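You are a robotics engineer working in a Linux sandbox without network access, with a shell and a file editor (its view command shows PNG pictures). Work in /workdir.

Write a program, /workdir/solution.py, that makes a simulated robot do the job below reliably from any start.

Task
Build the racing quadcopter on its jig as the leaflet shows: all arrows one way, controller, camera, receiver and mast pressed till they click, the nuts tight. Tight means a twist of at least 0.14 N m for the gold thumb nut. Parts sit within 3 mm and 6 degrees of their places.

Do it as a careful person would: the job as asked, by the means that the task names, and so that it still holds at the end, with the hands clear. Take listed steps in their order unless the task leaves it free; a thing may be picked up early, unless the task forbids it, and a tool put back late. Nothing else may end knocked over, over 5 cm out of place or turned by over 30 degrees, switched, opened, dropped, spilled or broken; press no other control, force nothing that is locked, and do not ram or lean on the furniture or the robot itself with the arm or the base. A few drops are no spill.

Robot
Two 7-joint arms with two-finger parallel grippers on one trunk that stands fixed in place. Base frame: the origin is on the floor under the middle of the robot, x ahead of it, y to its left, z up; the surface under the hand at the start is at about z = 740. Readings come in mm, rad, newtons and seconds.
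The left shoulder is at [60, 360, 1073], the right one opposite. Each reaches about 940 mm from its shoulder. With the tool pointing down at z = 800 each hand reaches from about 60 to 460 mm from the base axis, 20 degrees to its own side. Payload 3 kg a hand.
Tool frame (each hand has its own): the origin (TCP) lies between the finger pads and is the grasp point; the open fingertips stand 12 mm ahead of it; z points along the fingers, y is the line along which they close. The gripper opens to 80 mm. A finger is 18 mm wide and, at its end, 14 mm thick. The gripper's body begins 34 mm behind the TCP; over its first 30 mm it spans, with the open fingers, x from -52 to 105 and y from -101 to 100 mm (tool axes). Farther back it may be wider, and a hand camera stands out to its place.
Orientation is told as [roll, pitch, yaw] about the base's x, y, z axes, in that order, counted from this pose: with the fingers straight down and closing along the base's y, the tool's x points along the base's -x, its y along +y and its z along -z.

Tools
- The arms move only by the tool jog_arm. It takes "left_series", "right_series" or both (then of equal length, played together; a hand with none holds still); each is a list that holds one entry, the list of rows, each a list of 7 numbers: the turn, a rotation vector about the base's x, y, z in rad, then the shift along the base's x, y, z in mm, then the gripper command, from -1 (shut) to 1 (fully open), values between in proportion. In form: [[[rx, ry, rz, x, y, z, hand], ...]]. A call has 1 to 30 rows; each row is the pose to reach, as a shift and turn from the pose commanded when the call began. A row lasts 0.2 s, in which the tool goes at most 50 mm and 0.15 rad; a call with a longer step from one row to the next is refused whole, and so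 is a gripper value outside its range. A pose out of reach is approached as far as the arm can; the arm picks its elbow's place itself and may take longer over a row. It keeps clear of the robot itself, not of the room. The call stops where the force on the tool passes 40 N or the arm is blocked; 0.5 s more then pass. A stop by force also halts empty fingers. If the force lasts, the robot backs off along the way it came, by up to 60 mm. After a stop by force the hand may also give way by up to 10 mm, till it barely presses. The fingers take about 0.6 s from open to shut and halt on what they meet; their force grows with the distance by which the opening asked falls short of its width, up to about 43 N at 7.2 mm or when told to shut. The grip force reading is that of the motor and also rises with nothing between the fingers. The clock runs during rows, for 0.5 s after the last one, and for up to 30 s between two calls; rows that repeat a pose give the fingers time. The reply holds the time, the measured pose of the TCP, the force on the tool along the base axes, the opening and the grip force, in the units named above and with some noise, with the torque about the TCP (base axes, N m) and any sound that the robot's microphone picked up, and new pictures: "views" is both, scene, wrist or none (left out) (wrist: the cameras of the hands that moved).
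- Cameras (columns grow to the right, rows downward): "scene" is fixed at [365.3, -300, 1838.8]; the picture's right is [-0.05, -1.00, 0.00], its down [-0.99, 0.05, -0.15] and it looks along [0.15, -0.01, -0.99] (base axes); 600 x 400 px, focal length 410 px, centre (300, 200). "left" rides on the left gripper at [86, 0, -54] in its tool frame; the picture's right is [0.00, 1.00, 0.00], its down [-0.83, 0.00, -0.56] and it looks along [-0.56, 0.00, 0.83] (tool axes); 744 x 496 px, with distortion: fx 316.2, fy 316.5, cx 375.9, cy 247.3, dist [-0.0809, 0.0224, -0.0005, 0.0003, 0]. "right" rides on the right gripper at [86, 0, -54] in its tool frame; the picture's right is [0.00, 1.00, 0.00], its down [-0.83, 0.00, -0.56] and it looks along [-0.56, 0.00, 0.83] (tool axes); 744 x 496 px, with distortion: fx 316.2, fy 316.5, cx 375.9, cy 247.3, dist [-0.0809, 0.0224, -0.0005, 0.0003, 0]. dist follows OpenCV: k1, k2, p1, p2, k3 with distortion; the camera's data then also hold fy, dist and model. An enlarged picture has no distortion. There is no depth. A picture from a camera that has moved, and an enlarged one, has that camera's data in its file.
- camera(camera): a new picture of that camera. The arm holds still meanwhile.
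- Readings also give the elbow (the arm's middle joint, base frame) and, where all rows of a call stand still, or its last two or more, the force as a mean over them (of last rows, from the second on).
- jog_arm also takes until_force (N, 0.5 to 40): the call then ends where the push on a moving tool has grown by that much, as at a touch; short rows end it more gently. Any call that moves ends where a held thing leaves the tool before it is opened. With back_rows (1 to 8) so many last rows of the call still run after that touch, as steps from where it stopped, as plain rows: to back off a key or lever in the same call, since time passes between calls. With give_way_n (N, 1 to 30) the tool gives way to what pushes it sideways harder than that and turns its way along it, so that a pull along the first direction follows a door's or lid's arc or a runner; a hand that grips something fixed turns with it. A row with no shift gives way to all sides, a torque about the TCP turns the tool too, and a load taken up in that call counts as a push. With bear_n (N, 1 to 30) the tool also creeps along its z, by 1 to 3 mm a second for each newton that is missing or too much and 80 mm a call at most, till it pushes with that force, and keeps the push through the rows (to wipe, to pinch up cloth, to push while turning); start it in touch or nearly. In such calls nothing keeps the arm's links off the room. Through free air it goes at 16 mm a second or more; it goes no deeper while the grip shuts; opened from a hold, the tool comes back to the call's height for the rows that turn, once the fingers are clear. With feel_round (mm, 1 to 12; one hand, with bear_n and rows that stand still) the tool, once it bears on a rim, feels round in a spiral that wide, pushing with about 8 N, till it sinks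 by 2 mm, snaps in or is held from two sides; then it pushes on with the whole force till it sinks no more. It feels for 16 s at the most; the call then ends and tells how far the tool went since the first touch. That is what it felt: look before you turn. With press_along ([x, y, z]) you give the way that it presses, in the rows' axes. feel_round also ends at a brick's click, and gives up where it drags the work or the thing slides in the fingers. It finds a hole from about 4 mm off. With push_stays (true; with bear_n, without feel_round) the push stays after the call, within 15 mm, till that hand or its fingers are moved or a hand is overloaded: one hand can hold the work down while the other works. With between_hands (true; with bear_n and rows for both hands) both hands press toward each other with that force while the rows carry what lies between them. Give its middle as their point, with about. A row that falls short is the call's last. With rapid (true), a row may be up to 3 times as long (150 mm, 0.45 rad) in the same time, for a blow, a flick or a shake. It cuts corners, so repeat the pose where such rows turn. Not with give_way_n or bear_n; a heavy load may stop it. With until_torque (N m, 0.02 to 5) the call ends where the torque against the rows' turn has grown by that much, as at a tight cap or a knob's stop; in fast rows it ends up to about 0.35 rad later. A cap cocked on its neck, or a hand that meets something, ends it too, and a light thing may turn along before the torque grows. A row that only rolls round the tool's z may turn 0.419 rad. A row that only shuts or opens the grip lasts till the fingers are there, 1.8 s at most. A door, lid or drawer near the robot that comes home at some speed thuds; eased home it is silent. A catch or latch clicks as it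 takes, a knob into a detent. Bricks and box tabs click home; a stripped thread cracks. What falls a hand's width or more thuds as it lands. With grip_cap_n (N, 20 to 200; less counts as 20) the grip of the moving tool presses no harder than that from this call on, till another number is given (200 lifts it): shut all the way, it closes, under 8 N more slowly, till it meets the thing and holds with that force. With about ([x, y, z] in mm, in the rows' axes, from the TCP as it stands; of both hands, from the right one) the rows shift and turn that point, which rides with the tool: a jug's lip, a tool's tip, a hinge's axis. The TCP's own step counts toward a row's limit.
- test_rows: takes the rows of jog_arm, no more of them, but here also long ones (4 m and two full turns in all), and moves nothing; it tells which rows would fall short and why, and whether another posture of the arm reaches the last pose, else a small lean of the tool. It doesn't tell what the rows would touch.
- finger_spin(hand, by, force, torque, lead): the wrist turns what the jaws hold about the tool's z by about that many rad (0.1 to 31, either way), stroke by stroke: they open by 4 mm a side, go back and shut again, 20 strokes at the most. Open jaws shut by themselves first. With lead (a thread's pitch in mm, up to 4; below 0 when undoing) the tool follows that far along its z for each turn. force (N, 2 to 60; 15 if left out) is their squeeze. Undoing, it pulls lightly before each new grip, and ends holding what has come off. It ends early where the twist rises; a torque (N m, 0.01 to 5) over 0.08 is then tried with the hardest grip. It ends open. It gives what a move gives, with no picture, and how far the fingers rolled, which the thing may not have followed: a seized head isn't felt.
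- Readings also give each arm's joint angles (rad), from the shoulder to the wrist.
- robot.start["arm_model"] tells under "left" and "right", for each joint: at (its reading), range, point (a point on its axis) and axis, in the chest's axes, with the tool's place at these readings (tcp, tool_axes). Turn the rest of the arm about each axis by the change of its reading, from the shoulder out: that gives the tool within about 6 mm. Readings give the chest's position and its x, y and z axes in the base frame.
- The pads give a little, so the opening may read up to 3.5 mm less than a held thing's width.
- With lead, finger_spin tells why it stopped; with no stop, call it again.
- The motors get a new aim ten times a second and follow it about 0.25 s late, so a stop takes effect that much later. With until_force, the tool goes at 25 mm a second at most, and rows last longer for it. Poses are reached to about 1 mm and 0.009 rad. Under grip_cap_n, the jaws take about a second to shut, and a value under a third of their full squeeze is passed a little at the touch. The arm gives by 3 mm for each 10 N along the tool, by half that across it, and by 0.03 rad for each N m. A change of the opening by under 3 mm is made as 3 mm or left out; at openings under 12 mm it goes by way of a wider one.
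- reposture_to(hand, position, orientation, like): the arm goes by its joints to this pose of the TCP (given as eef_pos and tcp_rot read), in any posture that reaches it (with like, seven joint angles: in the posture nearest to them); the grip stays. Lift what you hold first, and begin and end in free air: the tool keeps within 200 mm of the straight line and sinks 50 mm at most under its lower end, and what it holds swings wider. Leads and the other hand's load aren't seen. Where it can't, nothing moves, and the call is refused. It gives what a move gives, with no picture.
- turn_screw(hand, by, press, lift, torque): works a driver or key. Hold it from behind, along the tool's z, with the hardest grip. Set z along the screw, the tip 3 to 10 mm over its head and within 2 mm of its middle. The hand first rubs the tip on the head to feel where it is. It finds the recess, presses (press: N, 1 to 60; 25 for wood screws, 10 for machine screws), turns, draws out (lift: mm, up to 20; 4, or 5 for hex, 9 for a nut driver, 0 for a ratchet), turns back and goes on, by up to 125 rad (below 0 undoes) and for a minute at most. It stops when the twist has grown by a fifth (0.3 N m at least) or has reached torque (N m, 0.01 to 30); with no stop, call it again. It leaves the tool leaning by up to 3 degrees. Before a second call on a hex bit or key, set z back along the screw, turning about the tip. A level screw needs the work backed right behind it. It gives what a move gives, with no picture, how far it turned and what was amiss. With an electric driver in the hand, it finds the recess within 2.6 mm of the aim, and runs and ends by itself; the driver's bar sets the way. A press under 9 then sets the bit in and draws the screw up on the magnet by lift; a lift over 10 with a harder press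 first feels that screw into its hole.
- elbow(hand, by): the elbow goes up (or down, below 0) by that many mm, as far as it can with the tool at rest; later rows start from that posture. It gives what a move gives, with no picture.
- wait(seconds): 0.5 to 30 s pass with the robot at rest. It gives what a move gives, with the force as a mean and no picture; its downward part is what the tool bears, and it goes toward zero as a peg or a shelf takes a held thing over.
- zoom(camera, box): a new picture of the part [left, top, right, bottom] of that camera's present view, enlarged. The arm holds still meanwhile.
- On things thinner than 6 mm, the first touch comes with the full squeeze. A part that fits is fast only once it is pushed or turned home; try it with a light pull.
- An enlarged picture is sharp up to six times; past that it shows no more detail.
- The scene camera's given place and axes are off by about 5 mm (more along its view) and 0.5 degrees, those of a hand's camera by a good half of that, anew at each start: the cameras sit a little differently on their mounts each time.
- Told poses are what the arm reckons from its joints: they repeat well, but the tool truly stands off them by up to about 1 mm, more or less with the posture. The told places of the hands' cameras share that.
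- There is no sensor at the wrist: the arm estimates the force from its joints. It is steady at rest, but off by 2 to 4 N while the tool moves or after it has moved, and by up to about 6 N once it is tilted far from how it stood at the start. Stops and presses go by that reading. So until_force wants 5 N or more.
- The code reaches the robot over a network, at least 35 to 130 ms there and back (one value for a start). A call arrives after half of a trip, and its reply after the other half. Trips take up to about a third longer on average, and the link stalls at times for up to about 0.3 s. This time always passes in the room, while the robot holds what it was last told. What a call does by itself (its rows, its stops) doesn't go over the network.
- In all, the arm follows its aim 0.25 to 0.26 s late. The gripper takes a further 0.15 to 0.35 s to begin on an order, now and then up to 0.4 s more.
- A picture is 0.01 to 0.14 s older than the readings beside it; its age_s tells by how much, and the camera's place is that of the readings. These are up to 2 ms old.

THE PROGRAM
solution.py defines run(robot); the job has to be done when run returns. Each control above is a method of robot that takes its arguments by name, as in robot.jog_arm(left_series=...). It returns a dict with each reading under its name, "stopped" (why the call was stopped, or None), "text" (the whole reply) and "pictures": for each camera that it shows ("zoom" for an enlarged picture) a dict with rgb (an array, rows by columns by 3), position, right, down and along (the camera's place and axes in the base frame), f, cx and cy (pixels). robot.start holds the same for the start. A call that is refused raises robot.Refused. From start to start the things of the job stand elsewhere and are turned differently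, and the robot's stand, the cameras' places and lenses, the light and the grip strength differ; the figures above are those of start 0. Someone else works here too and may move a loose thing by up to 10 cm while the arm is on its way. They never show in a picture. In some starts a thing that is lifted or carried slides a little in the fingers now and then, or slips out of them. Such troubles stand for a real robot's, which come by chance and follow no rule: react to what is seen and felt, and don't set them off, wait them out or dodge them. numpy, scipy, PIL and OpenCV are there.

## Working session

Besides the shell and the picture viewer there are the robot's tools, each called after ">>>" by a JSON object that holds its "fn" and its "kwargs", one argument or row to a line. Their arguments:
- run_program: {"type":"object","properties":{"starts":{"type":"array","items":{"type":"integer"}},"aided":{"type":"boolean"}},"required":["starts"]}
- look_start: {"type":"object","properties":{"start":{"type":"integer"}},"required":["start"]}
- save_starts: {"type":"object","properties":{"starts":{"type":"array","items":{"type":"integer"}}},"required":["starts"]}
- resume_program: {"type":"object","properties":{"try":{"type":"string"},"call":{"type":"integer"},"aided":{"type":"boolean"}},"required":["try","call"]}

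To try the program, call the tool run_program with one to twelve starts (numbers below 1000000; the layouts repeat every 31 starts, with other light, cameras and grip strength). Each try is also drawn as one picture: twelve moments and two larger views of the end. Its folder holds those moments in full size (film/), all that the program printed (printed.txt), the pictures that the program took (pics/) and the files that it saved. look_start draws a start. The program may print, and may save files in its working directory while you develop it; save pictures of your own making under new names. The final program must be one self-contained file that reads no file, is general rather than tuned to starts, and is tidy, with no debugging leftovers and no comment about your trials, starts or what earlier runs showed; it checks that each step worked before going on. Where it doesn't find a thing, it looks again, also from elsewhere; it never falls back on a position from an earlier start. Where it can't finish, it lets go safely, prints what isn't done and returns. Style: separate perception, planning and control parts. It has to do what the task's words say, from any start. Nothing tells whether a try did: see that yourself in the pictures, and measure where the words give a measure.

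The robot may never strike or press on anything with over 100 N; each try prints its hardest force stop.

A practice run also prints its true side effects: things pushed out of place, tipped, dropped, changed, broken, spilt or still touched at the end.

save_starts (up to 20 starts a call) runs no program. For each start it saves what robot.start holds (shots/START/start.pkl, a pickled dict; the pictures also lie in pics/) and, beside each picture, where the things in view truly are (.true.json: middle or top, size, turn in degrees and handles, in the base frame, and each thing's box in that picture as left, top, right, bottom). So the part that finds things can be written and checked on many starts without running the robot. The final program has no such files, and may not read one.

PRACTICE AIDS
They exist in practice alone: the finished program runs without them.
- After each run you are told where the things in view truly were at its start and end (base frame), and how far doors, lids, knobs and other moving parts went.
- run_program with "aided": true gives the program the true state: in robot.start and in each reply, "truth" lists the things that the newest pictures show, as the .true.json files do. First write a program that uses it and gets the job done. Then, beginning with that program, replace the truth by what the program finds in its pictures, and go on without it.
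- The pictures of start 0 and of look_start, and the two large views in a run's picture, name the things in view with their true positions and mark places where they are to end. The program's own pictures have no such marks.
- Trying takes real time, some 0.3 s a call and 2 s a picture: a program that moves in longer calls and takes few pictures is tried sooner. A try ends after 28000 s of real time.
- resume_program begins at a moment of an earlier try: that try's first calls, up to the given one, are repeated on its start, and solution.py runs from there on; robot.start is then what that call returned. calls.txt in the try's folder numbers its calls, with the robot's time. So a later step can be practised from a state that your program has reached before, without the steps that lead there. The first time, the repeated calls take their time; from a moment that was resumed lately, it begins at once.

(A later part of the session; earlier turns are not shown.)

```bash
cd /workdir && cat src/e_detect.py
```

```text
# =====================================================================================
# Perception, part 2: finding things by their colours and edges
# =====================================================================================

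HUES = {"red": (-20, 10, 0.45, 2), "orange": (11, 28, 0.36, 2), "wood": (27, 43, 0.26, 0.6),
        "yellow": (32, 62, 0.58, 2), "green": (105, 170, 0.3, 2), "blue": (200, 245, 0.4, 2),
        "purple": (250, 325, 0.2, 2)}  # the range of hue and of saturation, where the table counts as neutral
COLOURS = list(HUES) + ["black", "white", "grey"]
BOXES = ("camera", "receiver")
QUARTER_TURNS = [turn(z=k * np.pi / 2) for k in (1, 2, 3)]
FLIPS = {kind: [shift(z=height) @ turn(x=np.pi)] for kind, height in (("camera", 24), ("receiver", 16), ("nut", 12))}
TWINS = {  # the turns, in a thing's own frame, after which its outline is much the same
    "jig": [turn(z=np.pi)], "camera": FLIPS["camera"],
    **dict.fromkeys(("bottom plate", "deck plate", "top plate"), [shift(5) @ turn(z=np.pi)]),
    **dict.fromkeys(("power board", "controller", "receiver"), QUARTER_TURNS)}
USUAL_RESTS = {"camera": 3, "standoff": 2}  # in how many of their rests these often lie; other parts stand upright
Guess = namedtuple("Guess", "score pose view pattern")
Found = namedtuple("Found", "kind pose score")


def ramp(values, low, high):
    return np.clip((values - low) / (high - low), 0, 1)


def table_colour(pictures):
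    """The colour that the table has for one camera: the commonest of the pale, even ones."""
    pixels = np.vstack([cv2.resize(rgb, None, fx=0.125, fy=0.125, interpolation=cv2.INTER_AREA)[:42].reshape(-1, 3)
                        for rgb in pictures]).astype(float) + 1
    tints = np.log(pixels[:, [0, 2]] / pixels[:, [1]])
    pale = (norm(tints) < 0.4) & (pixels[:, 1] > 0.5 * np.median(pixels[:, 1]))
    pixels, tints = pixels[pale], tints[pale]
    trials = tints[::max(1, len(tints) // 200)]
    support = (norm(tints[None] - trials[:, None]) < 0.03).sum(1) * np.exp(3 * (trials[:, 1] - trials[:, 0]))
    return np.median(pixels[norm(tints - trials[support.argmax()]) < 0.04], axis=0)


def colour_maps(view):
    """For each of the colours, how well each pixel agrees with it, from 0 to 255."""
    if "colours" not in view.cache:
        balanced = cv2.GaussianBlur(view.rgb.astype(np.float32), (0, 0), 0.6) / view.neutral.astype(np.float32)
        hue, saturation, value = cv2.split(cv2.cvtColor(balanced, cv2.COLOR_RGB2HSV))
        hue = np.where(hue > 335, hue - 360, hue)
        small, pale = (cv2.resize(layer, None, fx=0.125, fy=0.125, interpolation=cv2.INTER_AREA)
                       for layer in (value, saturation))
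        light = np.ones_like(small)
        for blur in (9, 5):
            table = ((pale < 0.13) & (small > 0.6 * light) & (small < 1.3 * light)).astype(np.float32)
            total, count = (cv2.GaussianBlur(a, (0, 0), blur) for a in (small * table, table))
            light = (total + 0.05 * light) / (count + 0.05)
        value = value / cv2.resize(light, value.shape[::-1])
        tinted = ramp(value * saturation, 0.08, 0.2)
        saturation = saturation + 0.5 * ramp(value, 1.5, 1.9) * ramp(hue, 40, 45) * ramp(saturation, 0.2, 0.3)  # gleams
        maps = [ramp(hue, low - 3, low + 2) * ramp(hue, high + 3, high - 2)
                * ramp(saturation, least - 0.08, least + 0.06) * ramp(saturation, most + 0.06, most - 0.06) * tinted
                for low, high, least, most in HUES.values()]
        neutral = ramp(saturation, 0.26, 0.16)
        black, white = ramp(value, 0.68, 0.5) * ramp(value * saturation, 0.42, 0.28), ramp(value, 1.12, 1.35) * neutral
        maps += [black, white, neutral * (1 - black) * (1 - white)]
        view.cache["colours"] = (255 * np.array(maps)).astype(np.uint8)
    return view.cache["colours"]


class Pattern:
    """Points of a thing that lies in one of its rests, with the colours that should and should not show there."""

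    def __init__(self, kind, rest):
        self.kind, self.shape, self.rest = kind, SHAPES[kind], rest
        pitch = max(0.5, self.shape.radius / 150)
        first, top, owner, foot = self.shape.relief(rest, pitch)
        names = np.array([COLOURS.index(colour) if colour else -2 for colour in self.shape.colours] + [-1])
        labels = names[owner].astype(np.int32)
        for colour, mark in self.shape.marks if rest[2, 2] > 0.9 else []:
            corners = np.round(apply(rest, mark)[:, 1::-1] / pitch - first[::-1]).astype(np.int32)
            cv2.fillPoly(labels, [corners], COLOURS.index(colour) if colour else -2)
        random = np.random.default_rng(0)
        areas = {label: (labels == label).sum() * pitch ** 2 for label in np.unique(labels) if label >= 0}
        self.main = max(areas, key=areas.get)
        self.area = areas[self.main]
        groups = []
        for label, area in areas.items():
            depth = distance_transform_edt(labels == label) * pitch
            least = min(max(1.5, pitch), 0.55 * depth.max())
            cells = random.permutation(np.argwhere(depth >= least))[:16]
            if label == self.main:
                inside = distance_transform_edt(owner >= 0) * pitch
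                rim = np.argwhere((depth >= least) & (inside < least + 2.5))
                cells = np.vstack([cells, random.permutation(rim)[:26]])
            high, low = top[tuple(cells.T)], foot[tuple(cells.T)]
            sunk = random.random(len(cells)) * (high - low) * (len(areas) == 1)
            groups.append((np.c_[(cells + first) * pitch, high - sunk], label, True, area ** 0.3))
        if COLOURS[self.main] != "grey" or len(areas) == 1:  # the table is grey too, so marks are the better sign
            padded = np.pad(owner < 0, 16, constant_values=True)
            gap, nearest = distance_transform_edt(padded, return_indices=True)
            cells = random.permutation(np.argwhere(np.abs(gap * pitch - max(4.5, 3 * pitch)) < pitch))[:36]
            beside = tuple(nearest[:, cells[:, 0], cells[:, 1]] - 16)
            groups.append((np.c_[(cells - 16 + first) * pitch, (top[beside] + foot[beside]) / 2], self.main, False,
                           self.area ** 0.3))
        self.points = apply(inverse(rest), np.vstack([group[0] for group in groups]))
        member = np.repeat(np.arange(len(groups)), [len(group[0]) for group in groups])
        self.colours, self.wanted, powers = (np.array([group[k] for group in groups]) for k in (1, 2, 3))
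        self.colours, self.wanted, self.powers = self.colours[member], self.wanted[member], powers / powers.sum()
        self.groups = (member[:, None] == np.arange(len(groups))).astype(np.float32)
        keys = [COLOURS.index(name) for name in ("orange", "black") if "plate" in kind]
        self.keys = {key: areas[key] for key in keys if key in areas} or {self.main: self.area}

    def scores(self, poses, views):
        """How well the colours agree with the pictures, for each of many poses."""
        points = placed(poses, self.points)
        total, count = np.zeros((2,) + points.shape[:2], np.float32)
        for view in views:
            rows, columns, shown = view.cells(points)
            total += colour_maps(view)[self.colours, rows, columns] * shown
            count += shown
        agree = np.where(self.wanted, total / 255, count - total / 255)
        doubt = 0.08 * self.groups.sum(0)
        shares = (agree @ self.groups + 0.3 * doubt) / (count @ self.groups + doubt)
        return np.exp(np.log(0.05 + 0.95 * shares) @ self.powers)

    def guesses(self, world, view, level, within):
        """For each patch of a key colour in the picture, the pose on that level that suits it best."""
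        guesses, random = [], world.random
        for key, area in self.keys.items():
            patches = ((colour_maps(view)[key] > 110) & view.unhidden()).astype(np.uint8)
            patches &= view.covered([world.jig.body]) if COLOURS[key] == "grey" else 1
            count, labels, stats, middles = cv2.connectedComponentsWithStats(patches)
            anchors = apply(self.rest, self.points[(self.colours == key) & self.wanted])
            for index in range(1, count):
                left, top, width, height, size = stats[index]
                place = view.on_level(middles[index], level)[0] if size > 5 else None
                size = size / view.scale(place) ** 2 / area if size > 5 and within(place) else 0
                if not 0.12 < size < 25:
                    continue
                pixels = np.argwhere(labels[top:top + height, left:left + width] == index)[:, ::-1] + [left, top]
                trials = int((120 + 14 * min(self.shape.radius, 130)) * np.clip(size, 0.7, 3))
                anchor = anchors[random.integers(len(anchors), size=trials)]
                spins = Rotation.from_rotvec(random.uniform(-np.pi, np.pi, (trials, 1)) * UP)
                poses = np.tile(np.eye(4), (trials, 1, 1))
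                poses[:, :3, :3] = spins.as_matrix()
                poses[:, :3, 3] = view.on_level(pixels[random.integers(len(pixels), size=trials)],
                                                level + anchor[:, 2]) - spins.apply(anchor)
                poses = poses @ self.rest
                scores = self.scores(poses, [view])
                for _ in range(1 + (size > 1.5) + (size > 3)):
                    best = scores.argmax()
                    guesses.append(Guess(scores[best], poses[best], view, self))
                    apart = norm((poses - poses[best])[:, :3] @ np.r_[self.shape.middle, 1])
                    scores = scores * (apart > self.shape.radius)
        return guesses


@functools.cache
def patterns(kind):
    return [Pattern(kind, rest) for rest in rests(kind)]


def climb(pattern, pose, views, spreads, random, rounds=6, trials=130):
    """Improves a rough pose by rounds of random steps; spreads holds typical steps. None if the colours are wrong."""
    shape, best = pattern.shape, 0.0
    for number in range(rounds):
        steps = random.standard_normal((trials, len(spreads))) @ spreads
        steps[0] = 0
        poses = stepped(shape, pose, steps)
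        scores = pattern.scores(poses, views)
        if number == 2:
            if best < 0.45:
                return None
            edge_scores = edge_scorer(shape, pose, views, 110)
        if number >= 2:
            scores = scores * (0.25 + edge_scores(poses, 2.5 if number < rounds - 2 else 1.3))
        order = np.argsort(-scores)[:trials // 8]
        pose, best = poses[order[0]], scores[order[0]]
        spreads = np.vstack([(steps[order] - steps[order].mean(0)) / np.sqrt(len(order)) * 0.9, 0.45 * spreads])
    return pose


def judge(pattern, pose, views):
    """From 0 to 1, how well colours and edges together bear out that the thing lies there."""
    edges = edge_scorer(pattern.shape, pose, views, 220)(pose[None], 0.5)[0]
    return float(pattern.scores(pose[None], views)[0] * np.sqrt(edges))


def best_views(shape, pose, views, most=4):
    """The views that show the thing largest."""
    middle = apply(pose, shape.middle)
    points = apply(pose, shape.points[::max(1, len(shape.points) // 30)])
    merits = np.array([view.sees(points).mean() ** 2 * view.scale(middle) / norm(view.eye - middle) for view in views])
    return [views[k] for k in np.argsort(-merits)[:most] if merits[k] > 0.1 * merits.max()]


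def arrow_match(shape, pose, views):
    """From 0 to 1, how well the pictures show the thing's arrow near where this pose puts it; None if out of view."""
    mark = shape.marks[0][1]
    middle, length = (mark.min(0) + mark.max(0)) / 2, np.ptp(mark[:, 0])
    points = middle + grid((0.7 * length, length / 12), (0.5 * length, length / 12), 0, 0, 0, 0)[:, :3]
    inside = np.array([cv2.pointPolygonTest(mark[:, :2].astype(np.float32), point[:2], False) > 0 for point in points])
    points = apply(pose, points + grid((4, 1), (1, 1), 0, 0, 0, 0)[:, None, :3])
    expected, matches = unit(inside - inside.mean()), []
    for view in views:
        rows, columns, shown = view.cells(points)
        tones = view.tones(0.8)[rows, columns]
        if shown.mean() > 0.9:
            tones = (tones - tones[shown].mean(0)) * shown[..., None]
            matches.append(norm(expected @ tones) / (norm(tones.reshape(len(tones), -1)) + 0.2))
    return np.mean(matches, axis=0).max() if matches else None


def right_way_round(pattern, pose, views, spreads, reaches):
    """Of this pose and those that the thing's outline can hardly tell from it, the right one."""
    shape = pattern.shape
    twins = [pose @ twin for twin in TWINS.get(pattern.kind, [])]
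    if twins and shape.marks and shape.marks[0][0] and pose[2, 2] > 0.5:
        best = int(np.argmax([arrow_match(shape, pose, views) or 0.7]
                             + [arrow_match(shape, twin, views) or 0.35 for twin in twins]))
        return refine(shape, twins[best - 1], views, spreads, (3,) + reaches, 200).pose if best else pose
    twins = [refine(shape, twin, views, spreads, reaches, 200).pose for twin in twins if abs(twin - pose)[2, 2] < 0.5]
    return max([pose] + twins, key=lambda candidate: judge(pattern, candidate, views)) if twins else pose


def pin_down(pattern, pose, source, views, random, tilts):
    """From a guess in one view to the best fit in all of them.

    There is one attempt for each of the tilts, which tells how far the thing may lean; with 0 it keeps its height too.
    """
    shape, best = pattern.shape, Found(pattern.kind, pose, 0.0)
    views, ray = best_views(shape, pose, views), source.eye - apply(pose, shape.middle)
    wide, reaches = 1.5 + shape.radius / 25, (2.5, 1.5, 1)
    for tilt in tilts:
        if not views or (best.score > 0.7 and shape.radius < 50):
            break
        spreads = np.diag([wide, wide, 0, tilt, tilt, 0.04 + 2.5 / shape.radius])
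        spreads[2, :3] = bool(tilt) * 7 * ray / ray[2]
        rough = climb(pattern, moved(pose, 0.8 * spreads[2]), views, spreads, random, rounds=9 if tilt else 6)
        if rough is None:
            continue
        bounds = [2, 2, 2, tilt, tilt, 0.1] if tilt else [2, 2, 0.3, 0.002, 0.002, 0.1]
        fit = right_way_round(pattern, refine(shape, rough, views, bounds, reaches, 200).pose, views, bounds, reaches)
        score = judge(pattern, fit, views)
        if score > best.score + 0.015 and lowest(shape, fit) > lowest(shape, pose) - 5 - 2 * tilt * shape.radius:
            best = Found(pattern.kind, fit, score)
    return best


def overlap(kind, pose, other_kind, other_pose):
    """Whether two things in these poses would take up much of the same room."""
    pair = sorted([(SHAPES[kind], pose), (SHAPES[other_kind], other_pose)], key=lambda entry: entry[0].radius)
    (small, small_pose), (large, large_pose) = pair
    if norm(apply(small_pose, small.middle) - apply(large_pose, large.middle)) > small.radius + large.radius:
        return False
    if kind == other_kind and norm((apply(pose, small.middle) - apply(other_pose, small.middle))[:2]) < 8:
        return True
    back = inverse(large_pose) @ small_pose
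    apart = norm(apply(back, small.middle) - large.middle)
    if other_kind in KIT and small.radius > 0.7 * large.radius and apart < min(small.radius * 0.6, 16):
        return True
    gaps = large.gaps(apply(back, small.points[::max(1, len(small.points) // 60)]))
    near = np.mean(gaps < (2 if kind in KIT and other_kind in KIT else -1.5))
    return near > (0.3 if small.radius > 0.6 * large.radius else 0.6)


def distinct(entries, known):
    """The best of the finds that clash neither with each other nor with a known thing, best first."""
    chosen = []
    for entry in sorted(entries, key=lambda entry: -entry.score):
        if not any(overlap(entry.kind, entry.pose, other.kind, other.pose) for other in chosen + known):
            chosen.append(entry)
    return chosen


def floating(world, kind, poses):
    """For each pose, whether the part would hang in the air."""
    return world.rise(placed(poses, part_points(kind)[::3]), WIDE, world.things) < -8


def lifted(world, guess, views):
    """A guess from one view, moved along the line of sight to the height at which all the views agree best."""
    shape, ray = guess.pattern.shape, guess.view.eye - apply(guess.pose, guess.pattern.shape.middle)
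    heights = world.level - lowest(shape, guess.pose) + np.arange(0, 80, 3)
    poses = stepped(shape, guess.pose, np.outer(heights, np.r_[ray / ray[2], 0, 0, 0]))
    scores = guess.pattern.scores(poses, views) * ~floating(world, guess.pattern.kind, poses)
    return guess._replace(score=scores.max(), pose=poses[scores.argmax()])


def first_guesses(world, lying, views, tumbled):
    """Rough poses in which the colours suggest one of these patterns, best first."""
    regions = [(world.level, world.in_work_area)]
    regions += [(world.level + 45, lambda place: norm((place - world.jig.middle)[:2]) < 150)] * tumbled
    guesses = [guess for pattern, view, (level, within) in itertools.product(lying, views, regions)
               for guess in pattern.guesses(world, view, level, within) if guess.score > 0.4]
    guesses = [lifted(world, guess, views) if tumbled else guess for guess in guesses]
    return sorted(guesses, key=lambda guess: -guess.score)


def find(world, lying, views, tumbled):
    """Finds of one kind's patterns that are none of the known things. A tumbled part may lie aslant and high up."""
    kind = lying[0].kind
    shape, count, found, tried = SHAPES[kind], world.missing(kind), [], []
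    tilts = (0, 0.12 if shape.radius > 50 else 0.03) + (0.3,) * tumbled
    for score, pose, view, pattern in first_guesses(world, lying, views, tumbled):
        middle = apply(pose, shape.middle)
        repeats = sum(other is pattern and norm(middle - place) < 8 + shape.radius / 3 for other, place in tried)
        sure = [entry for entry in found if entry.score > 0.6]
        if len(tried) > (2 if tumbled else 8) + 6 * count or (len(sure) >= count and score < 0.7):
            break
        if (repeats >= 1 + (not any(overlap(kind, pose, kind, entry.pose) for entry in sure))
                or not world.in_work_area(middle)
                or any(overlap(kind, pose, thing.kind, thing.pose) for thing in world.mistakable(kind))):
            continue
        tried.append((pattern, middle))
        entry = pin_down(pattern, pose, view, views, world.random, tilts)
        middle = apply(entry.pose, shape.middle)
        fixtures = [thing for thing in world.things if thing.kind not in KIT]
        sunk = world.heights(middle[None], 0, fixtures)[0] - lowest(shape, entry.pose)
        if 3 < sunk < 25 and shape.radius < 45 and not tumbled:
            ray = view.eye - middle
            entry = pin_down(pattern, shift(*ray * sunk / ray[2]) @ entry.pose, view, views, world.random, tilts)
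        elif not tumbled and floating(world, kind, entry.pose[None])[0]:
            entry = max(pin_down(pattern, pose, view, views, world.random, [0]),
                        entry._replace(score=entry.score - 0.1), key=lambda option: option.score)
        unusual = patterns(kind).index(pattern) >= USUAL_RESTS.get(kind, 1)
        if lowest(shape, entry.pose) > world.level - 5 and not (tumbled and floating(world, kind, entry.pose[None])[0]):
            found.append(entry._replace(score=entry.score - 0.08 * unusual))
    return found


def find_wooden(kind, views, level, centre, known=()):
    """A wooden fixture within some 500 mm of the centre: its outline is laid over a plan of where wood shows."""
    shape, pattern, pitch = SHAPES[kind], patterns(kind)[0], 4.0
    places = np.stack(np.mgrid[-450:450:pitch, -600:600:pitch], -1) + centre[:2]
    total, count = np.zeros((2,) + places.shape[:2], np.float32)
    for view in views:
        rows, columns, shown = view.cells(np.dstack([places, np.full(places.shape[:2], level + 6)]))
        total += shown * colour_maps(view)[pattern.main, rows, columns] / 255
        count += shown
    plan = (2 * total - count) / np.maximum(count, 1)
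    for thing in known:
        plan[thing.heights(places, 0) > 0] = -0.5
    half = int(shape.radius / pitch) + 5
    first, _, owner, _ = shape.relief(shift(half * pitch, half * pitch), pitch)
    wood, body = np.zeros((2, 2 * half + 1, 2 * half + 1), np.float32)
    for layer, cells in ((wood, np.array(shape.colours + [None])[owner] == "wood"), (body, owner >= 0)):
        layer[tuple((np.argwhere(cells) + first).T)] = 1
    ring = cv2.dilate(body, np.ones((7, 7), np.uint8)) - wood
    stencil, peaks = 0.6 * wood / wood.sum() - 0.4 * ring / ring.sum(), []
    for yaw in np.arange(0, 180, 2.0):
        turned = cv2.warpAffine(stencil, cv2.getRotationMatrix2D((half, half), yaw, 1), stencil.shape)
        match = cv2.filter2D(plan, -1, turned, borderType=cv2.BORDER_CONSTANT)
        peaks.append((match.max(), *places[np.unravel_index(match.argmax(), match.shape)], yaw * DEG))
    _, x, y, yaw = max(peaks)
    pose, bounds = flat(x, y, level, yaw), [2, 2, 0.3, 0.002, 0.002, 0.02]
    views = best_views(shape, pose, views)
    if not views:
        return Found(kind, pose, 0.0)
    pose = best_step(shape, pose, views, grid((8, 2), (8, 2), 0, 0, 0, (0.05, 0.0125)), 1.5)[0]
    pose = right_way_round(pattern, refine(shape, pose, views, bounds, (3, 2, 1.5), 300).pose, views, bounds, (2, 1.5))
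    return Found(kind, pose, max(peaks)[0])


def slid_home(entry, views, way, extent):
    """A long thing that shows only in part, slid along that way of its own until its ends fit too."""
    pattern = patterns(entry.kind)[0]
    steps = np.outer(np.arange(-extent, extent, 1.5), np.r_[entry.pose[:3, :3] @ way, 0, 0, 0])
    poses = stepped(pattern.shape, entry.pose, steps)
    corners = pattern.shape.solids[0].corners
    side = corners[corners @ way == (corners @ way).max()]
    spots = np.random.default_rng(0).dirichlet(np.ones(len(side)), 40) @ side * [1, 1, 0.4]
    spots = np.vstack([spots, spots - 2 * np.outer(spots @ way, way)])
    outward, scores = np.sign(spots @ way)[:, None] * way * 3.5, np.zeros(len(poses))
    for view in views:
        (rows, columns, shown), (far_rows, far_columns, far_shown) = (
            view.cells(placed(poses, spots + sign * outward)) for sign in (-1, 1))
        colour = colour_maps(view)[pattern.main]
        scores += (shown * far_shown * (colour[rows, columns] / 255 - colour[far_rows, far_columns] / 255)).sum(1)
    scores = np.maximum(scores, 1) * pattern.scores(poses, views) ** 2
    pose = refine(pattern.shape, poses[scores.argmax()], views, [2, 2, 0.3, 0.002, 0.002, 0.02], (3, 2, 1.5), 300).pose
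    return Found(entry.kind, pose, judge(pattern, pose, views))


def find_leaflets(views, jig):
    """The leaflets, which stand behind the jig and face the robot."""
    pattern, random, found = patterns("leaflet")[0], np.random.default_rng(0), []
    behind = flat(*jig[:3, 3] + [220, 200, 0], wrap(2 * yaw_of(jig) + np.pi) / 2)
    poses = stepped(pattern.shape, behind, grid((100, 7), (800, 9), 0, 0, 0, (0.05, 0.05)))
    scores = np.concatenate([pattern.scores(part, views) for part in np.array_split(poses, 20)])
    for _ in range(2):
        best = pin_down(pattern, poses[scores.argmax()], views[0], views, random, [0])
        found.append(max(best, slid_home(best, views, np.array(ACROSS), 260), key=lambda entry: entry.score))
        scores = scores * (np.abs(poses[:, 1, 3] - found[-1].pose[1, 3]) > 420)
    return [entry for entry in found if entry.score > 0.4]


def find_table_edge(views, jig, heading):
    """The long straight edge of the table that lies that way from the jig: (outward direction, distance, score)."""
    best = (None, None, 0.0)
    for angle in heading + np.arange(-0.08, 0.081, 0.008):
        out, along = np.array([np.cos(angle), np.sin(angle), 0]), np.array([-np.sin(angle), np.cos(angle), 0])
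        offsets = np.arange(200, 720, 2.0)
        points = jig[:3, 3] + offsets[:, None, None] * out + np.arange(-500, 500, 20.0)[:, None] * along
        total, count = np.zeros((2, len(offsets)))
        for view in views:
            rows, columns, shown = view.cells(points)
            way = np.gradient(view.project(points[::16]), axis=1).repeat(16, 0)[:len(offsets)]
            direction = np.round(np.arctan2(-way[..., 0], way[..., 1]) * 8 / np.pi).astype(int) % 8
            total += (view.edge_maps(1)[direction, rows, columns] * shown).sum(1) / 255
            count += shown.sum(1)
        scores = total / (count + 12)
        if scores.max() > best[2]:
            nearest = np.argmax(scores > 0.7 * scores.max())  # the edge's underside shows as a second line beyond it
            best = out, offsets[nearest + scores[nearest:nearest + 3].argmax()] + out @ jig[:3, 3], scores.max()
    return best


def foreign_pixels(view, things):
    """Where the picture shows neither bare table nor one of the things."""
    edgy = cv2.dilate(view.edge_maps(1).max(0), np.ones((3, 3), np.uint8)) > 150
    odd = cv2.morphologyEx(((colour_maps(view)[COLOURS.index("grey")] < 128) | edgy).astype(np.uint8),
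                           cv2.MORPH_CLOSE, np.ones((7, 7), np.uint8))
    known = cv2.dilate(view.covered([(thing.shape, thing.pose) for thing in things]), np.ones((17, 17), np.uint8))
    return (odd > 0) & (known == 0)


def clutter_heights(views, things, places, level):
    """How high above the table something unknown may reach over each place; not a number where no view shows it."""
    foreign = [foreign_pixels(view, things) for view in views]
    heights, standing = np.zeros(len(places)), np.ones(len(places), bool)
    for low, high in itertools.pairwise((0, 10, 20, 35, 50, 70, 100)):
        seen, free = np.zeros((2, len(places)), bool)
        for view, pixels in zip(views, foreign):
            rows, columns, shown = view.cells(at_height(places, level + low))
            seen |= shown
            free |= shown & ~pixels[rows, columns]
        heights[~seen & (low == 0)] = np.nan
        standing &= seen & ~free
        heights[standing] = high
    return heights
```

```bash
cd /workdir && cat src/f_sense.py src/g_arm.py
```

```text
# =====================================================================================
# Perception, part 3: keeping the world up to date from pictures
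# =====================================================================================

SURE = 0.53  # the score from which a thing counts as seen
FIRST_LOOK, SECOND_LOOK = 2.0, 1.5  # how far off (mm) a part may be after the survey, and after a search for it
WALL_GAP = 19.0  # between the table and the walls
FINGERS = Shape([(None, solid) for solid in finger_solids(FULLY_OPEN)])
SEARCH_ORDER = ("bottom plate", "top plate", "deck plate", "orange arm", "white arm", "mast", "power board",
                "controller", "receiver", "camera", "standoff", "nut")


def mount_from_fingers(view, tool):
    """A picture of the open fingers in the tool's frame, its camera set to where it truly sits."""
    view = view.within(tool)
    view.hiders, view.mask = [], None
    steps = grid((7, 0.5), (7, 0.5), (9, 1.5), 0, 0, 0)
    steps[:, :3] = steps[:, :3] @ view.camera[:3, :3].T
    rough = best_step(FINGERS, np.eye(4), [view], steps, 0.3)[0]
    fit = refine(FINGERS, rough, [view], [2, 2, 2, 0.001, 0.001, 0.001], (1, 0.6, 0.4))
    view.camera = inverse(fit.pose) @ view.camera
    return view


def calibrate(mounts, finger_views, shots, jig):
    """Refines the cameras' mounts and the jig's pose together. A shot is (number of its mount, tool pose, view)."""
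    def mount(k, numbers):
        return mounts[k] @ motion(numbers[6 * k + 6:6 * k + 12])

    sights = [(FINGERS, view, lambda numbers, k=k: inverse(mount(k, numbers))) for k, view in enumerate(finger_views)]
    sights += [(SHAPES["jig"], view,
                lambda numbers, k=k, tool=tool: inverse(tool @ mount(k, numbers)) @ moved(jig, numbers))
               for k, tool, view in shots]
    spreads = np.r_[3, 3, 1, 0.001, 0.001, 0.02, np.tile([1, 1, 1, 0.006, 0.006, 0.006], len(mounts))]
    numbers = align(sights, spreads, (4, 2.5, 1.5, 1, 0.6, 0.4), 400)[0]
    return [mount(k, numbers) for k in range(len(mounts))], moved(jig, numbers)


def hidden_by(views, things):
    return [view.behind([thing.body for thing in things]) for view in views]


def find_furniture(world, views):
    """Adds the leaflets and the walls behind the table's edges."""
    for entry in find_leaflets(views, world.jig.pose):
        world.things.append(Thing("leaflet", entry.pose, 2 + 30 * (entry.score < 0.55)))
    views = hidden_by(views, world.things[1:])
    for heading in (-np.pi / 2, 0):
        out, distance, score = find_table_edge(views, world.jig.pose, heading)
        if score > 0.3:
            world.walls.append((out, distance + WALL_GAP))


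def find_holders(world, views):
    """Adds the rack and the peg strip, which stand beside the jig."""
    views = hidden_by(views, [thing for thing in world.things if thing is not world.jig])
    for kind in ("rack", "peg strip"):
        fixtures = [thing for thing in world.things if thing.kind in ("jig", "rack")]
        entry = find_wooden(kind, views, world.level, world.jig.middle - [0, 110, 0], fixtures)
        log("found", kind, entry.pose[:2, 3].round(), round(yaw_of(entry.pose) / DEG), round(entry.score, 2))  #dev
        if entry.score > 0.25:
            world.things.append(Thing(kind, entry.pose, 2.0))


def find_parts(world, views, kinds, tumbled=False):
    """Adds those parts of these kinds that are not yet known, and notes where doubtful ones lie."""
    views = hidden_by(views, [thing for thing in world.things
                              if thing.kind == "leaflet" or "plate" in thing.kind and not thing.seat])
    for kind in kinds:
        for _ in range(2):
            own = hidden_by(views, [thing for thing in world.mistakable(kind)
                                    if "plate" not in kind and alike(thing.kind, kind)])
            count, usual = world.missing(kind), patterns(kind)[:USUAL_RESTS.get(kind, 1)]
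            known = [thing for thing in world.things if thing.kind not in KIT] + world.mistakable(kind)
            entries = distinct(find(world, usual, own, False), known) if count else []
            if tumbled and sum(entry.score > 0.72 for entry in entries) < count:
                entries += [entry for pattern in patterns(kind) for entry in find(world, [pattern], own, True)]
                entries = distinct(entries, known)
            for entry in entries[:count]:
                log("found", kind, apply(entry.pose, SHAPES[kind].middle).round(), round(entry.score, 2), round(tilt_of(entry.pose) / DEG))  #dev
                if entry.score > SURE:
                    sunk = lowest(SHAPES[kind], entry.pose) < world.level - 1.5
                    overhead = entry.pose[:3, 3] + 1e4 * UP
                    pose = laid_flat(kind, entry.pose, world.level, overhead) if sunk else entry.pose
                    world.things.append(Thing(kind, pose, SECOND_LOOK if tumbled else FIRST_LOOK))
                    views = hidden_by(views, world.things[-1:]) if "plate" in kind else views
                elif entry.score > 0.3:
                    world.hints.append(entry)


def find_everything(world, views):
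    find_furniture(world, views)
    find_parts(world, views, SEARCH_ORDER[:3])
    find_holders(world, views)
    find_parts(world, views, SEARCH_ORDER[3:])
    find_clutter(world, views)


def find_clutter(world, views):
    pitch, first = 5.0, np.array([30, -180])
    places = (np.stack(np.mgrid[:200, :340], -1) + first) * pitch
    views = hidden_by(views, [thing for thing in world.things if thing.kind == "leaflet"])
    heights = clutter_heights(views, world.things, places.reshape(-1, 2), world.level).reshape(places.shape[:2])
    heights = np.nan_to_num(heights, nan=5).astype(np.float32)
    heights = cv2.morphologyEx(heights, cv2.MORPH_OPEN, np.ones((2, 2), np.uint8))
    world.clutter = first - 1, np.pad(cv2.dilate(heights, np.ones((3, 3), np.uint8)), 1), pitch


def laid_flat(kind, pose, level, eye):
    """The nearest pose in which the thing rests on that level, moved along the line of sight."""
    shape, rest = SHAPES[kind], rests(kind)[rest_of(kind, pose)]
    up = rest[2, :3]
    if kind in ROUND and abs(up[2]) < 0.9:
        up = np.r_[unit(pose[2, :2]) * norm(up[:2]), up[2]]
    axis, middle = np.cross(pose[:3, :3] @ up, UP), apply(pose, shape.middle)
    pose = shift(*middle) @ turn(*unit(axis) * np.arcsin(min(norm(axis), 1))) @ shift(*-middle) @ pose
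    ray = middle - eye
    return shift(*ray * (level - lowest(shape, pose)) / ray[2]) @ pose


def resting_fit(world, thing, pose, view):
    """The fit of a loose part from about this pose, flat on what lies under it if that suits the picture."""
    kind, shape = thing.kind, thing.shape
    spins = 0 if kind in ROUND and pose[2, 2] > 0.9 else (0.11, max(0.02, 1.2 / shape.radius))
    rough = best_step(shape, pose, [view], grid((6, 1.2), (6, 1.2), 0, 0, 0, spins), 0.7)[0]
    fits = [refine(shape, start, [view], [3, 3, 2.5, 0.1, 0.1, 0.1], reaches, 300)
            for start, reaches in ((rough, (1.5, 1, 0.6, 0.4, 0.3)), (pose, (5, 3, 2, 1.2, 0.7, 0.4, 0.3)))]
    best = max(fits, key=lambda fit: fit.score)
    under = world.heights(apply(best.pose, part_points(kind))[:, :2], 0, [
        other for other in world.others(thing) if other.low[2] < lowest(shape, best.pose) + 1
        and other.kind != "leaflet" and (other.kind not in KIT or thing.lies_on(other))])
    flats = [refine(shape, laid_flat(kind, best.pose, level, view.eye), [view], [2, 2, 0.15, 0.001, 0.001, 0.1],
                    (1.5, 0.8, 0.4, 0.3), 300)
             for level in {world.level, *np.percentile(under, (30, 80), method="nearest")}]
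    flat_fit = max(flats, key=lambda fit: fit.score)
    log("  close", kind, round(best.score, 2), round(flat_fit.score, 2), round(tilt_of(best.pose) / DEG, 1))  #dev
    return max(flat_fit, best._replace(score=0.88 * best.score), key=lambda fit: fit.score)


def squared_rests(kind, pose, level):
    """A box-like part in all its rests on that level, with its sides in the places that they have in this pose."""
    x, y, _ = min(pose[:3, :3].T, key=lambda axis: abs(axis[2]))
    middle, body = apply(pose, SHAPES[kind].solids[0].middle), SHAPES[kind].solids[0].middle
    return [flat(*middle[:2], level, np.arctan2(y, x) + k * np.pi / 2) @ shift(*-apply(rest, body)[:2]) @ rest
            for rest in rests(kind) for k in range(4)]


def close_fit(world, thing, view):
    """A loose part's pose in a close picture, and its score."""
    def fit_from(start):
        pose, score = resting_fit(world, thing, start, view)
        pattern = patterns(thing.kind)[rest_of(thing.kind, pose)]
        if thing.kind not in BOXES:
            pose = right_way_round(pattern, pose, [view], [1, 1, 0.3, 0.01, 0.01, 0.05], (1, 0.6, 0.3))
        return Found(thing.kind, pose, score * min(1.0, pattern.scores(pose[None], [view])[0] / 0.5) ** 0.5)

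    fits = [fit_from(thing.pose @ flip) for flip in [np.eye(4)] + FLIPS.get(thing.kind, [])]
    best = max(fits, key=lambda fit: fit.score)
    if thing.kind in BOXES and 0.35 < best.score < 0.85:
        fits += map(fit_from, squared_rests(thing.kind, best.pose, max(world.level, thing.low[2])))
    return max(fits, key=lambda fit: fit.score)[1:]


def held_fit(view, tool, load):
    """The load with its pose in the fingers as the picture shows it, and a score. It may have slid."""
    shape, view = load.thing.shape, view.within(tool)
    thin = 0.03 if "plate" in load.thing.kind else 0.006
    best = refine(shape, load.hold, [view], [1.0, 0.3, 0.25, thin, 0.012, 0.008], (1.5, 0.8, 0.4, 0.25, 0.2))
    slides = grid((12, 1), 0, (8, 1), 0, (0.36, max(0.03, 1 / shape.radius)), 0)
    roughs = [best_step(shape, load.hold, [view], slides, 0.5)]
    if load.pinch.axis is None and load.thing.kind not in ROUND:  # it may also have spun about the pin that is held
        pin_at, slides = shift(*load.pinch.point), grid((3, 1.5), (1.5, 1.5), (4.5, 1.5), 0, (0.15, 0.03), 0)
        roughs += [best_step(shape, load.hold @ pin_at @ turn(z=spin) @ inverse(pin_at), [view], slides, 0.5)
                   for spin in np.arange(-36, 37, 2) * DEG]
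    rough = max(roughs, key=lambda entry: entry[1])[0]
    slid = refine(shape, rough, [view], [2, 0.5, 2, 0.03, 0.06, 0.02], (1.5, 1, 0.6, 0.4, 0.25, 0.2))
    log("  held", load.thing.kind, round(best.score, 2), step_between(load.hold, best.pose) * [1, 1, 1, 57, 57, 57], round(slid.score, 2), step_between(load.hold, slid.pose) * [1, 1, 1, 57, 57, 57])  #dev
    best = slid if slid.score > best.score + 0.07 else best
    return load._replace(hold=best.pose), best.score


@functools.lru_cache(maxsize=2)
def build_shape(filled):
    """The jig with parts on these seats, as one shape. The motor arms' ends have too much play to go by."""
    members = [(SHAPES["jig"], np.eye(4))] + [(SHAPES[SEATS[k].kind], SEATS[k].pose) for k in filled]
    return Shape([(None, apply(pose, solid.corners)) for shape, pose in members for solid in shape.solids],
                 [(None, apply(pose, mark)) for shape, pose in members for _, mark in shape.marks],
                 trusted=lambda points: (points[:, 2] < 20.7) | (np.abs(points[:, 1]) < 30))


def build_fit(world, view):
    """The jig's pose as this picture shows the jig and what is built on it."""
    shape = build_shape(tuple(k for k, seat in enumerate(SEATS) if world.occupant(seat)))
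    rough = best_step(shape, world.jig.pose, [view], grid((2.5, 0.5), (2.5, 0.5), 0, 0, 0, 0), 0.25, 2500)[0]
    near, far = (refine(shape, start, [view], [1, 1, 0.25, 0.001, 0.001, 0.005], (*wide, 0.8, 0.5, 0.3, 0.25), 2500)
                 for start, wide in ((world.jig.pose, [1.5]), (rough, [])))
    fit = far if far.score > near.score + 0.02 else near
    log("  build", round(fit.score, 2), step_between(world.jig.pose, fit.pose) * [1, 1, 1, 57, 57, 57])  #dev
    return fit


def is_seated(world, seat, view):
    """Whether the picture shows a part on this seat, the right way round."""
    shape = SHAPES[seat.kind]
    home = build_fit(world, view.behind([(shape, world.jig.pose @ seat.pose)])).pose @ seat.pose
    bounds, reaches = [1.5, 1.5, 0.7, 0.02, 0.02, 0.04], (1.2, 0.7, 0.4, 0.3)
    fit = refine(shape, home, [view], bounds, (2,) + reaches)
    off = step_between(home, right_way_round(patterns(seat.kind)[0], fit.pose, [view], bounds, reaches))
    log("  seated?", seat.kind, round(fit.score, 2), off * [1, 1, 1, 57, 57, 57])  #dev
    arrow_seen = shape.marks[0][0] is None or (arrow_match(shape, fit.pose, [view]) or 0) > 0.5
    turned = norm(off[3:5 if seat.kind in ROUND else 6])
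    return arrow_seen and fit.score > 0.45 and norm(off[:3]) < 2.5 and turned < 5 * DEG


def missed_in(views, thing, world):
    """Whether the pictures show the place of a part well, and show that it is not there."""
    tall = [other for other in world.others(thing, world.jig)
            if other.high[2] > thing.high[2] and other.shape.radius > 50]
    views = best_views(thing.shape, thing.pose, hidden_by(views, tall), 3)
    points = apply(thing.pose, thing.shape.points)
    if not views or max(view.sees(points).mean() for view in views) < 0.8:
        return False
    poses = stepped(thing.shape, thing.pose, grid((3, 1.5), (3, 1.5), 0, 0, 0, 0))
    return patterns(thing.kind)[rest_of(thing.kind, thing.pose)].scores(poses, views).max() < 0.55


def knocked_off(views, thing, world):
    """Whether the pictures show enough of a part's seat, and show that it no longer sits there."""
    over = [other for other in world.others(thing)
            if other.kind in KIT and (not other.seat or other.low[2] > thing.low[2] + 1)]
    views = best_views(thing.shape, thing.pose, hidden_by(views, over)) if views else []
    if not any(view.sees(apply(thing.pose, thing.shape.points)).mean() > 0.3 for view in views):
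        return False
    pose, score = refine(thing.shape, thing.pose, views, [1.5, 1.5, 0.5, 0.01, 0.01, 0.02], (2, 1.2, 0.8), 200)
    log("  on seat?", thing.kind, round(score, 2), round(judge(patterns(thing.kind)[0], pose, views), 2))  #dev
    return score < 0.42 and judge(patterns(thing.kind)[0], pose, views) < 0.3
# =====================================================================================
# Planning, part 1: an arm's kinematics
# =====================================================================================

WRIST_REACH = 710.0
BALL = unit(np.array([p for p in itertools.product((-1, -0.4, 0.4, 1), repeat=3) if np.abs(p).max() == 1]
                     + [*np.eye(3), *-np.eye(3)]))
BALL_RADII = np.array([85, 85, 58, 58, 50, 52, 54, 70, 66, 58, 54, 65, 65, 50.0])
BALL_SWAYS = np.array([1, 1, 0.5, 0.5, 0.1, 0.1, 0.1, 1, 1, 0.8, 0.6, 0, 0, 0])  # how much each moves with the elbow


class Arm:
    """Of the seven joints, the third swivels the elbow; it is chosen, and the others follow from the tool's pose."""

    def __init__(self, start, side):
        self.side, model = side, start["arm_model"][side]
        frame, origin = np.array(start["chest axes"]), np.array(start["chest position"])
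        self.rest, self.limits = np.array(model["at"]), np.array(model["range"])
        points, axes = np.array(model["point"]) @ frame + origin, unit(np.array(model["axis"]) @ frame)
        self.tool = shift(*np.array(model["tcp"]) @ frame + origin)
        self.tool[:3, :3] = Rotation.from_matrix((np.array(model["tool_axes"]) @ frame).T).as_matrix()
        self.shoulder, self.sense, wrist = points[0], np.sign(axes[0, 2]), apply(inverse(self.tool), points[5])
        self.wrist_behind, self.wrist_aside = -wrist[2], norm(wrist[:2])
        self.lines = np.stack([np.c_[points, np.ones(7)], np.c_[axes, np.zeros(7)]], -1)
        self.twists = np.zeros((7, 4, 4))
        self.twists[:, :3, :3] = np.cross(axes[:, None], np.eye(3)[None]).transpose(0, 2, 1)
        self.twists[:, :3, 3] = np.cross(points, axes)
        self.squares = self.twists @ self.twists

    def forward(self, joints):
        """The tool's pose, and each joint's place and axis; also for many postures at once."""
        angles = (joints - self.rest)[..., None, None]
        links = np.eye(4) + np.sin(angles) * self.twists + (1 - np.cos(angles)) * self.squares
        for k in range(1, 7):
            links[..., k, :, :] = links[..., k - 1, :, :] @ links[..., k, :, :]
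        lines = links @ self.lines
        return links[..., 6, :, :] @ self.tool, lines[..., :3, 0], lines[..., :3, 1]

    def track(self, joints, pose):
        """The joints near these that reach the pose with the same swivel, or None."""
        for _ in range(25):
            tool, points, axes = self.forward(joints)
            spin = cv2.Rodrigues(pose[:3, :3] @ tool[:3, :3].T)[0].ravel()
            miss = np.concatenate([(pose[:3, 3] - tool[:3, 3]) / 1000, spin])
            if norm(miss[:3]) < 2e-4 and norm(spin) < 1e-3:
                return joints
            slopes = np.vstack([cross(axes, tool[:3, 3] - points).T / 1000, axes.T]) * [1, 1, 0, 1, 1, 1, 1]
            change = slopes.T @ np.linalg.solve(slopes @ slopes.T + 1e-5 * np.eye(6), miss)
            joints = joints + change * min(1, 0.5 / np.abs(change).max())
        return None

    def stretch(self, pose):
        """How far from the shoulder the wrist is at the least, with the tool in this pose."""
        x, y, z = (self.shoulder - pose[:3, 3]) @ pose[:3, :3]
        return math.hypot(z + self.wrist_behind, math.hypot(x, y) - self.wrist_aside)

    def posture(self, pose, swivel=0.0):
        """The joints that reach the pose with the elbow up, or None."""
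        if self.stretch(pose) > WRIST_REACH:
            return None
        behind = pose[:3, 3] - self.wrist_behind * pose[:3, 2] - self.shoulder
        joints = np.array([np.arctan2(behind[1], behind[0]) * self.sense - 0.8 * swivel, 0.5, swivel, 1.6, 0, 1.04, 0])
        tool, _, axes = self.forward(joints)
        joints[6] = np.arctan2(cross(tool[:3, 1], pose[:3, 1]) @ axes[6], tool[:3, 1] @ pose[:3, 1])
        joints = self.track(joints, pose)
        if joints is not None:
            joints[6] = self.limits[6].mean() + wrap(joints[6] - self.limits[6].mean())
        return joints

    def slack(self, joints):
        """How far (rad) the joints are from the ends of their ranges; below zero also when the arm is too stretched."""
        stretch = norm(self.forward(joints)[1][5] - self.shoulder) - WRIST_REACH
        return min((joints - self.limits[:, 0]).min(), (self.limits[:, 1] - joints).min()) - max(stretch, 0) / 10

    def balls(self, postures):
        """For each posture, the middles of balls that cover the arm from the elbow on; the last three, the hand."""
        tools, points, axes = self.forward(postures)
        elbow, wrist, flange, beside = points[:, 3], points[:, 5], points[:, 6], 72 * axes[:, 5] * self.sense
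        middles = [elbow + 45 * axes[:, 3], elbow - 45 * axes[:, 3], wrist, wrist + beside]
        middles += [flange - height * tools[:, :3, 2] for height in (20, 85, 150)]
        middles += [elbow + share * (wrist - elbow) + aside * beside
                    for share, aside in ((0.2, 0), (0.4, 0.2), (0.6, 0.7), (0.8, 1))]
        hand = placed(tools, np.array([(0, -55, -60), (0, 55, -60), (65, 0, -60)]))
        return np.concatenate([np.stack(middles, 1), hand], 1)
```

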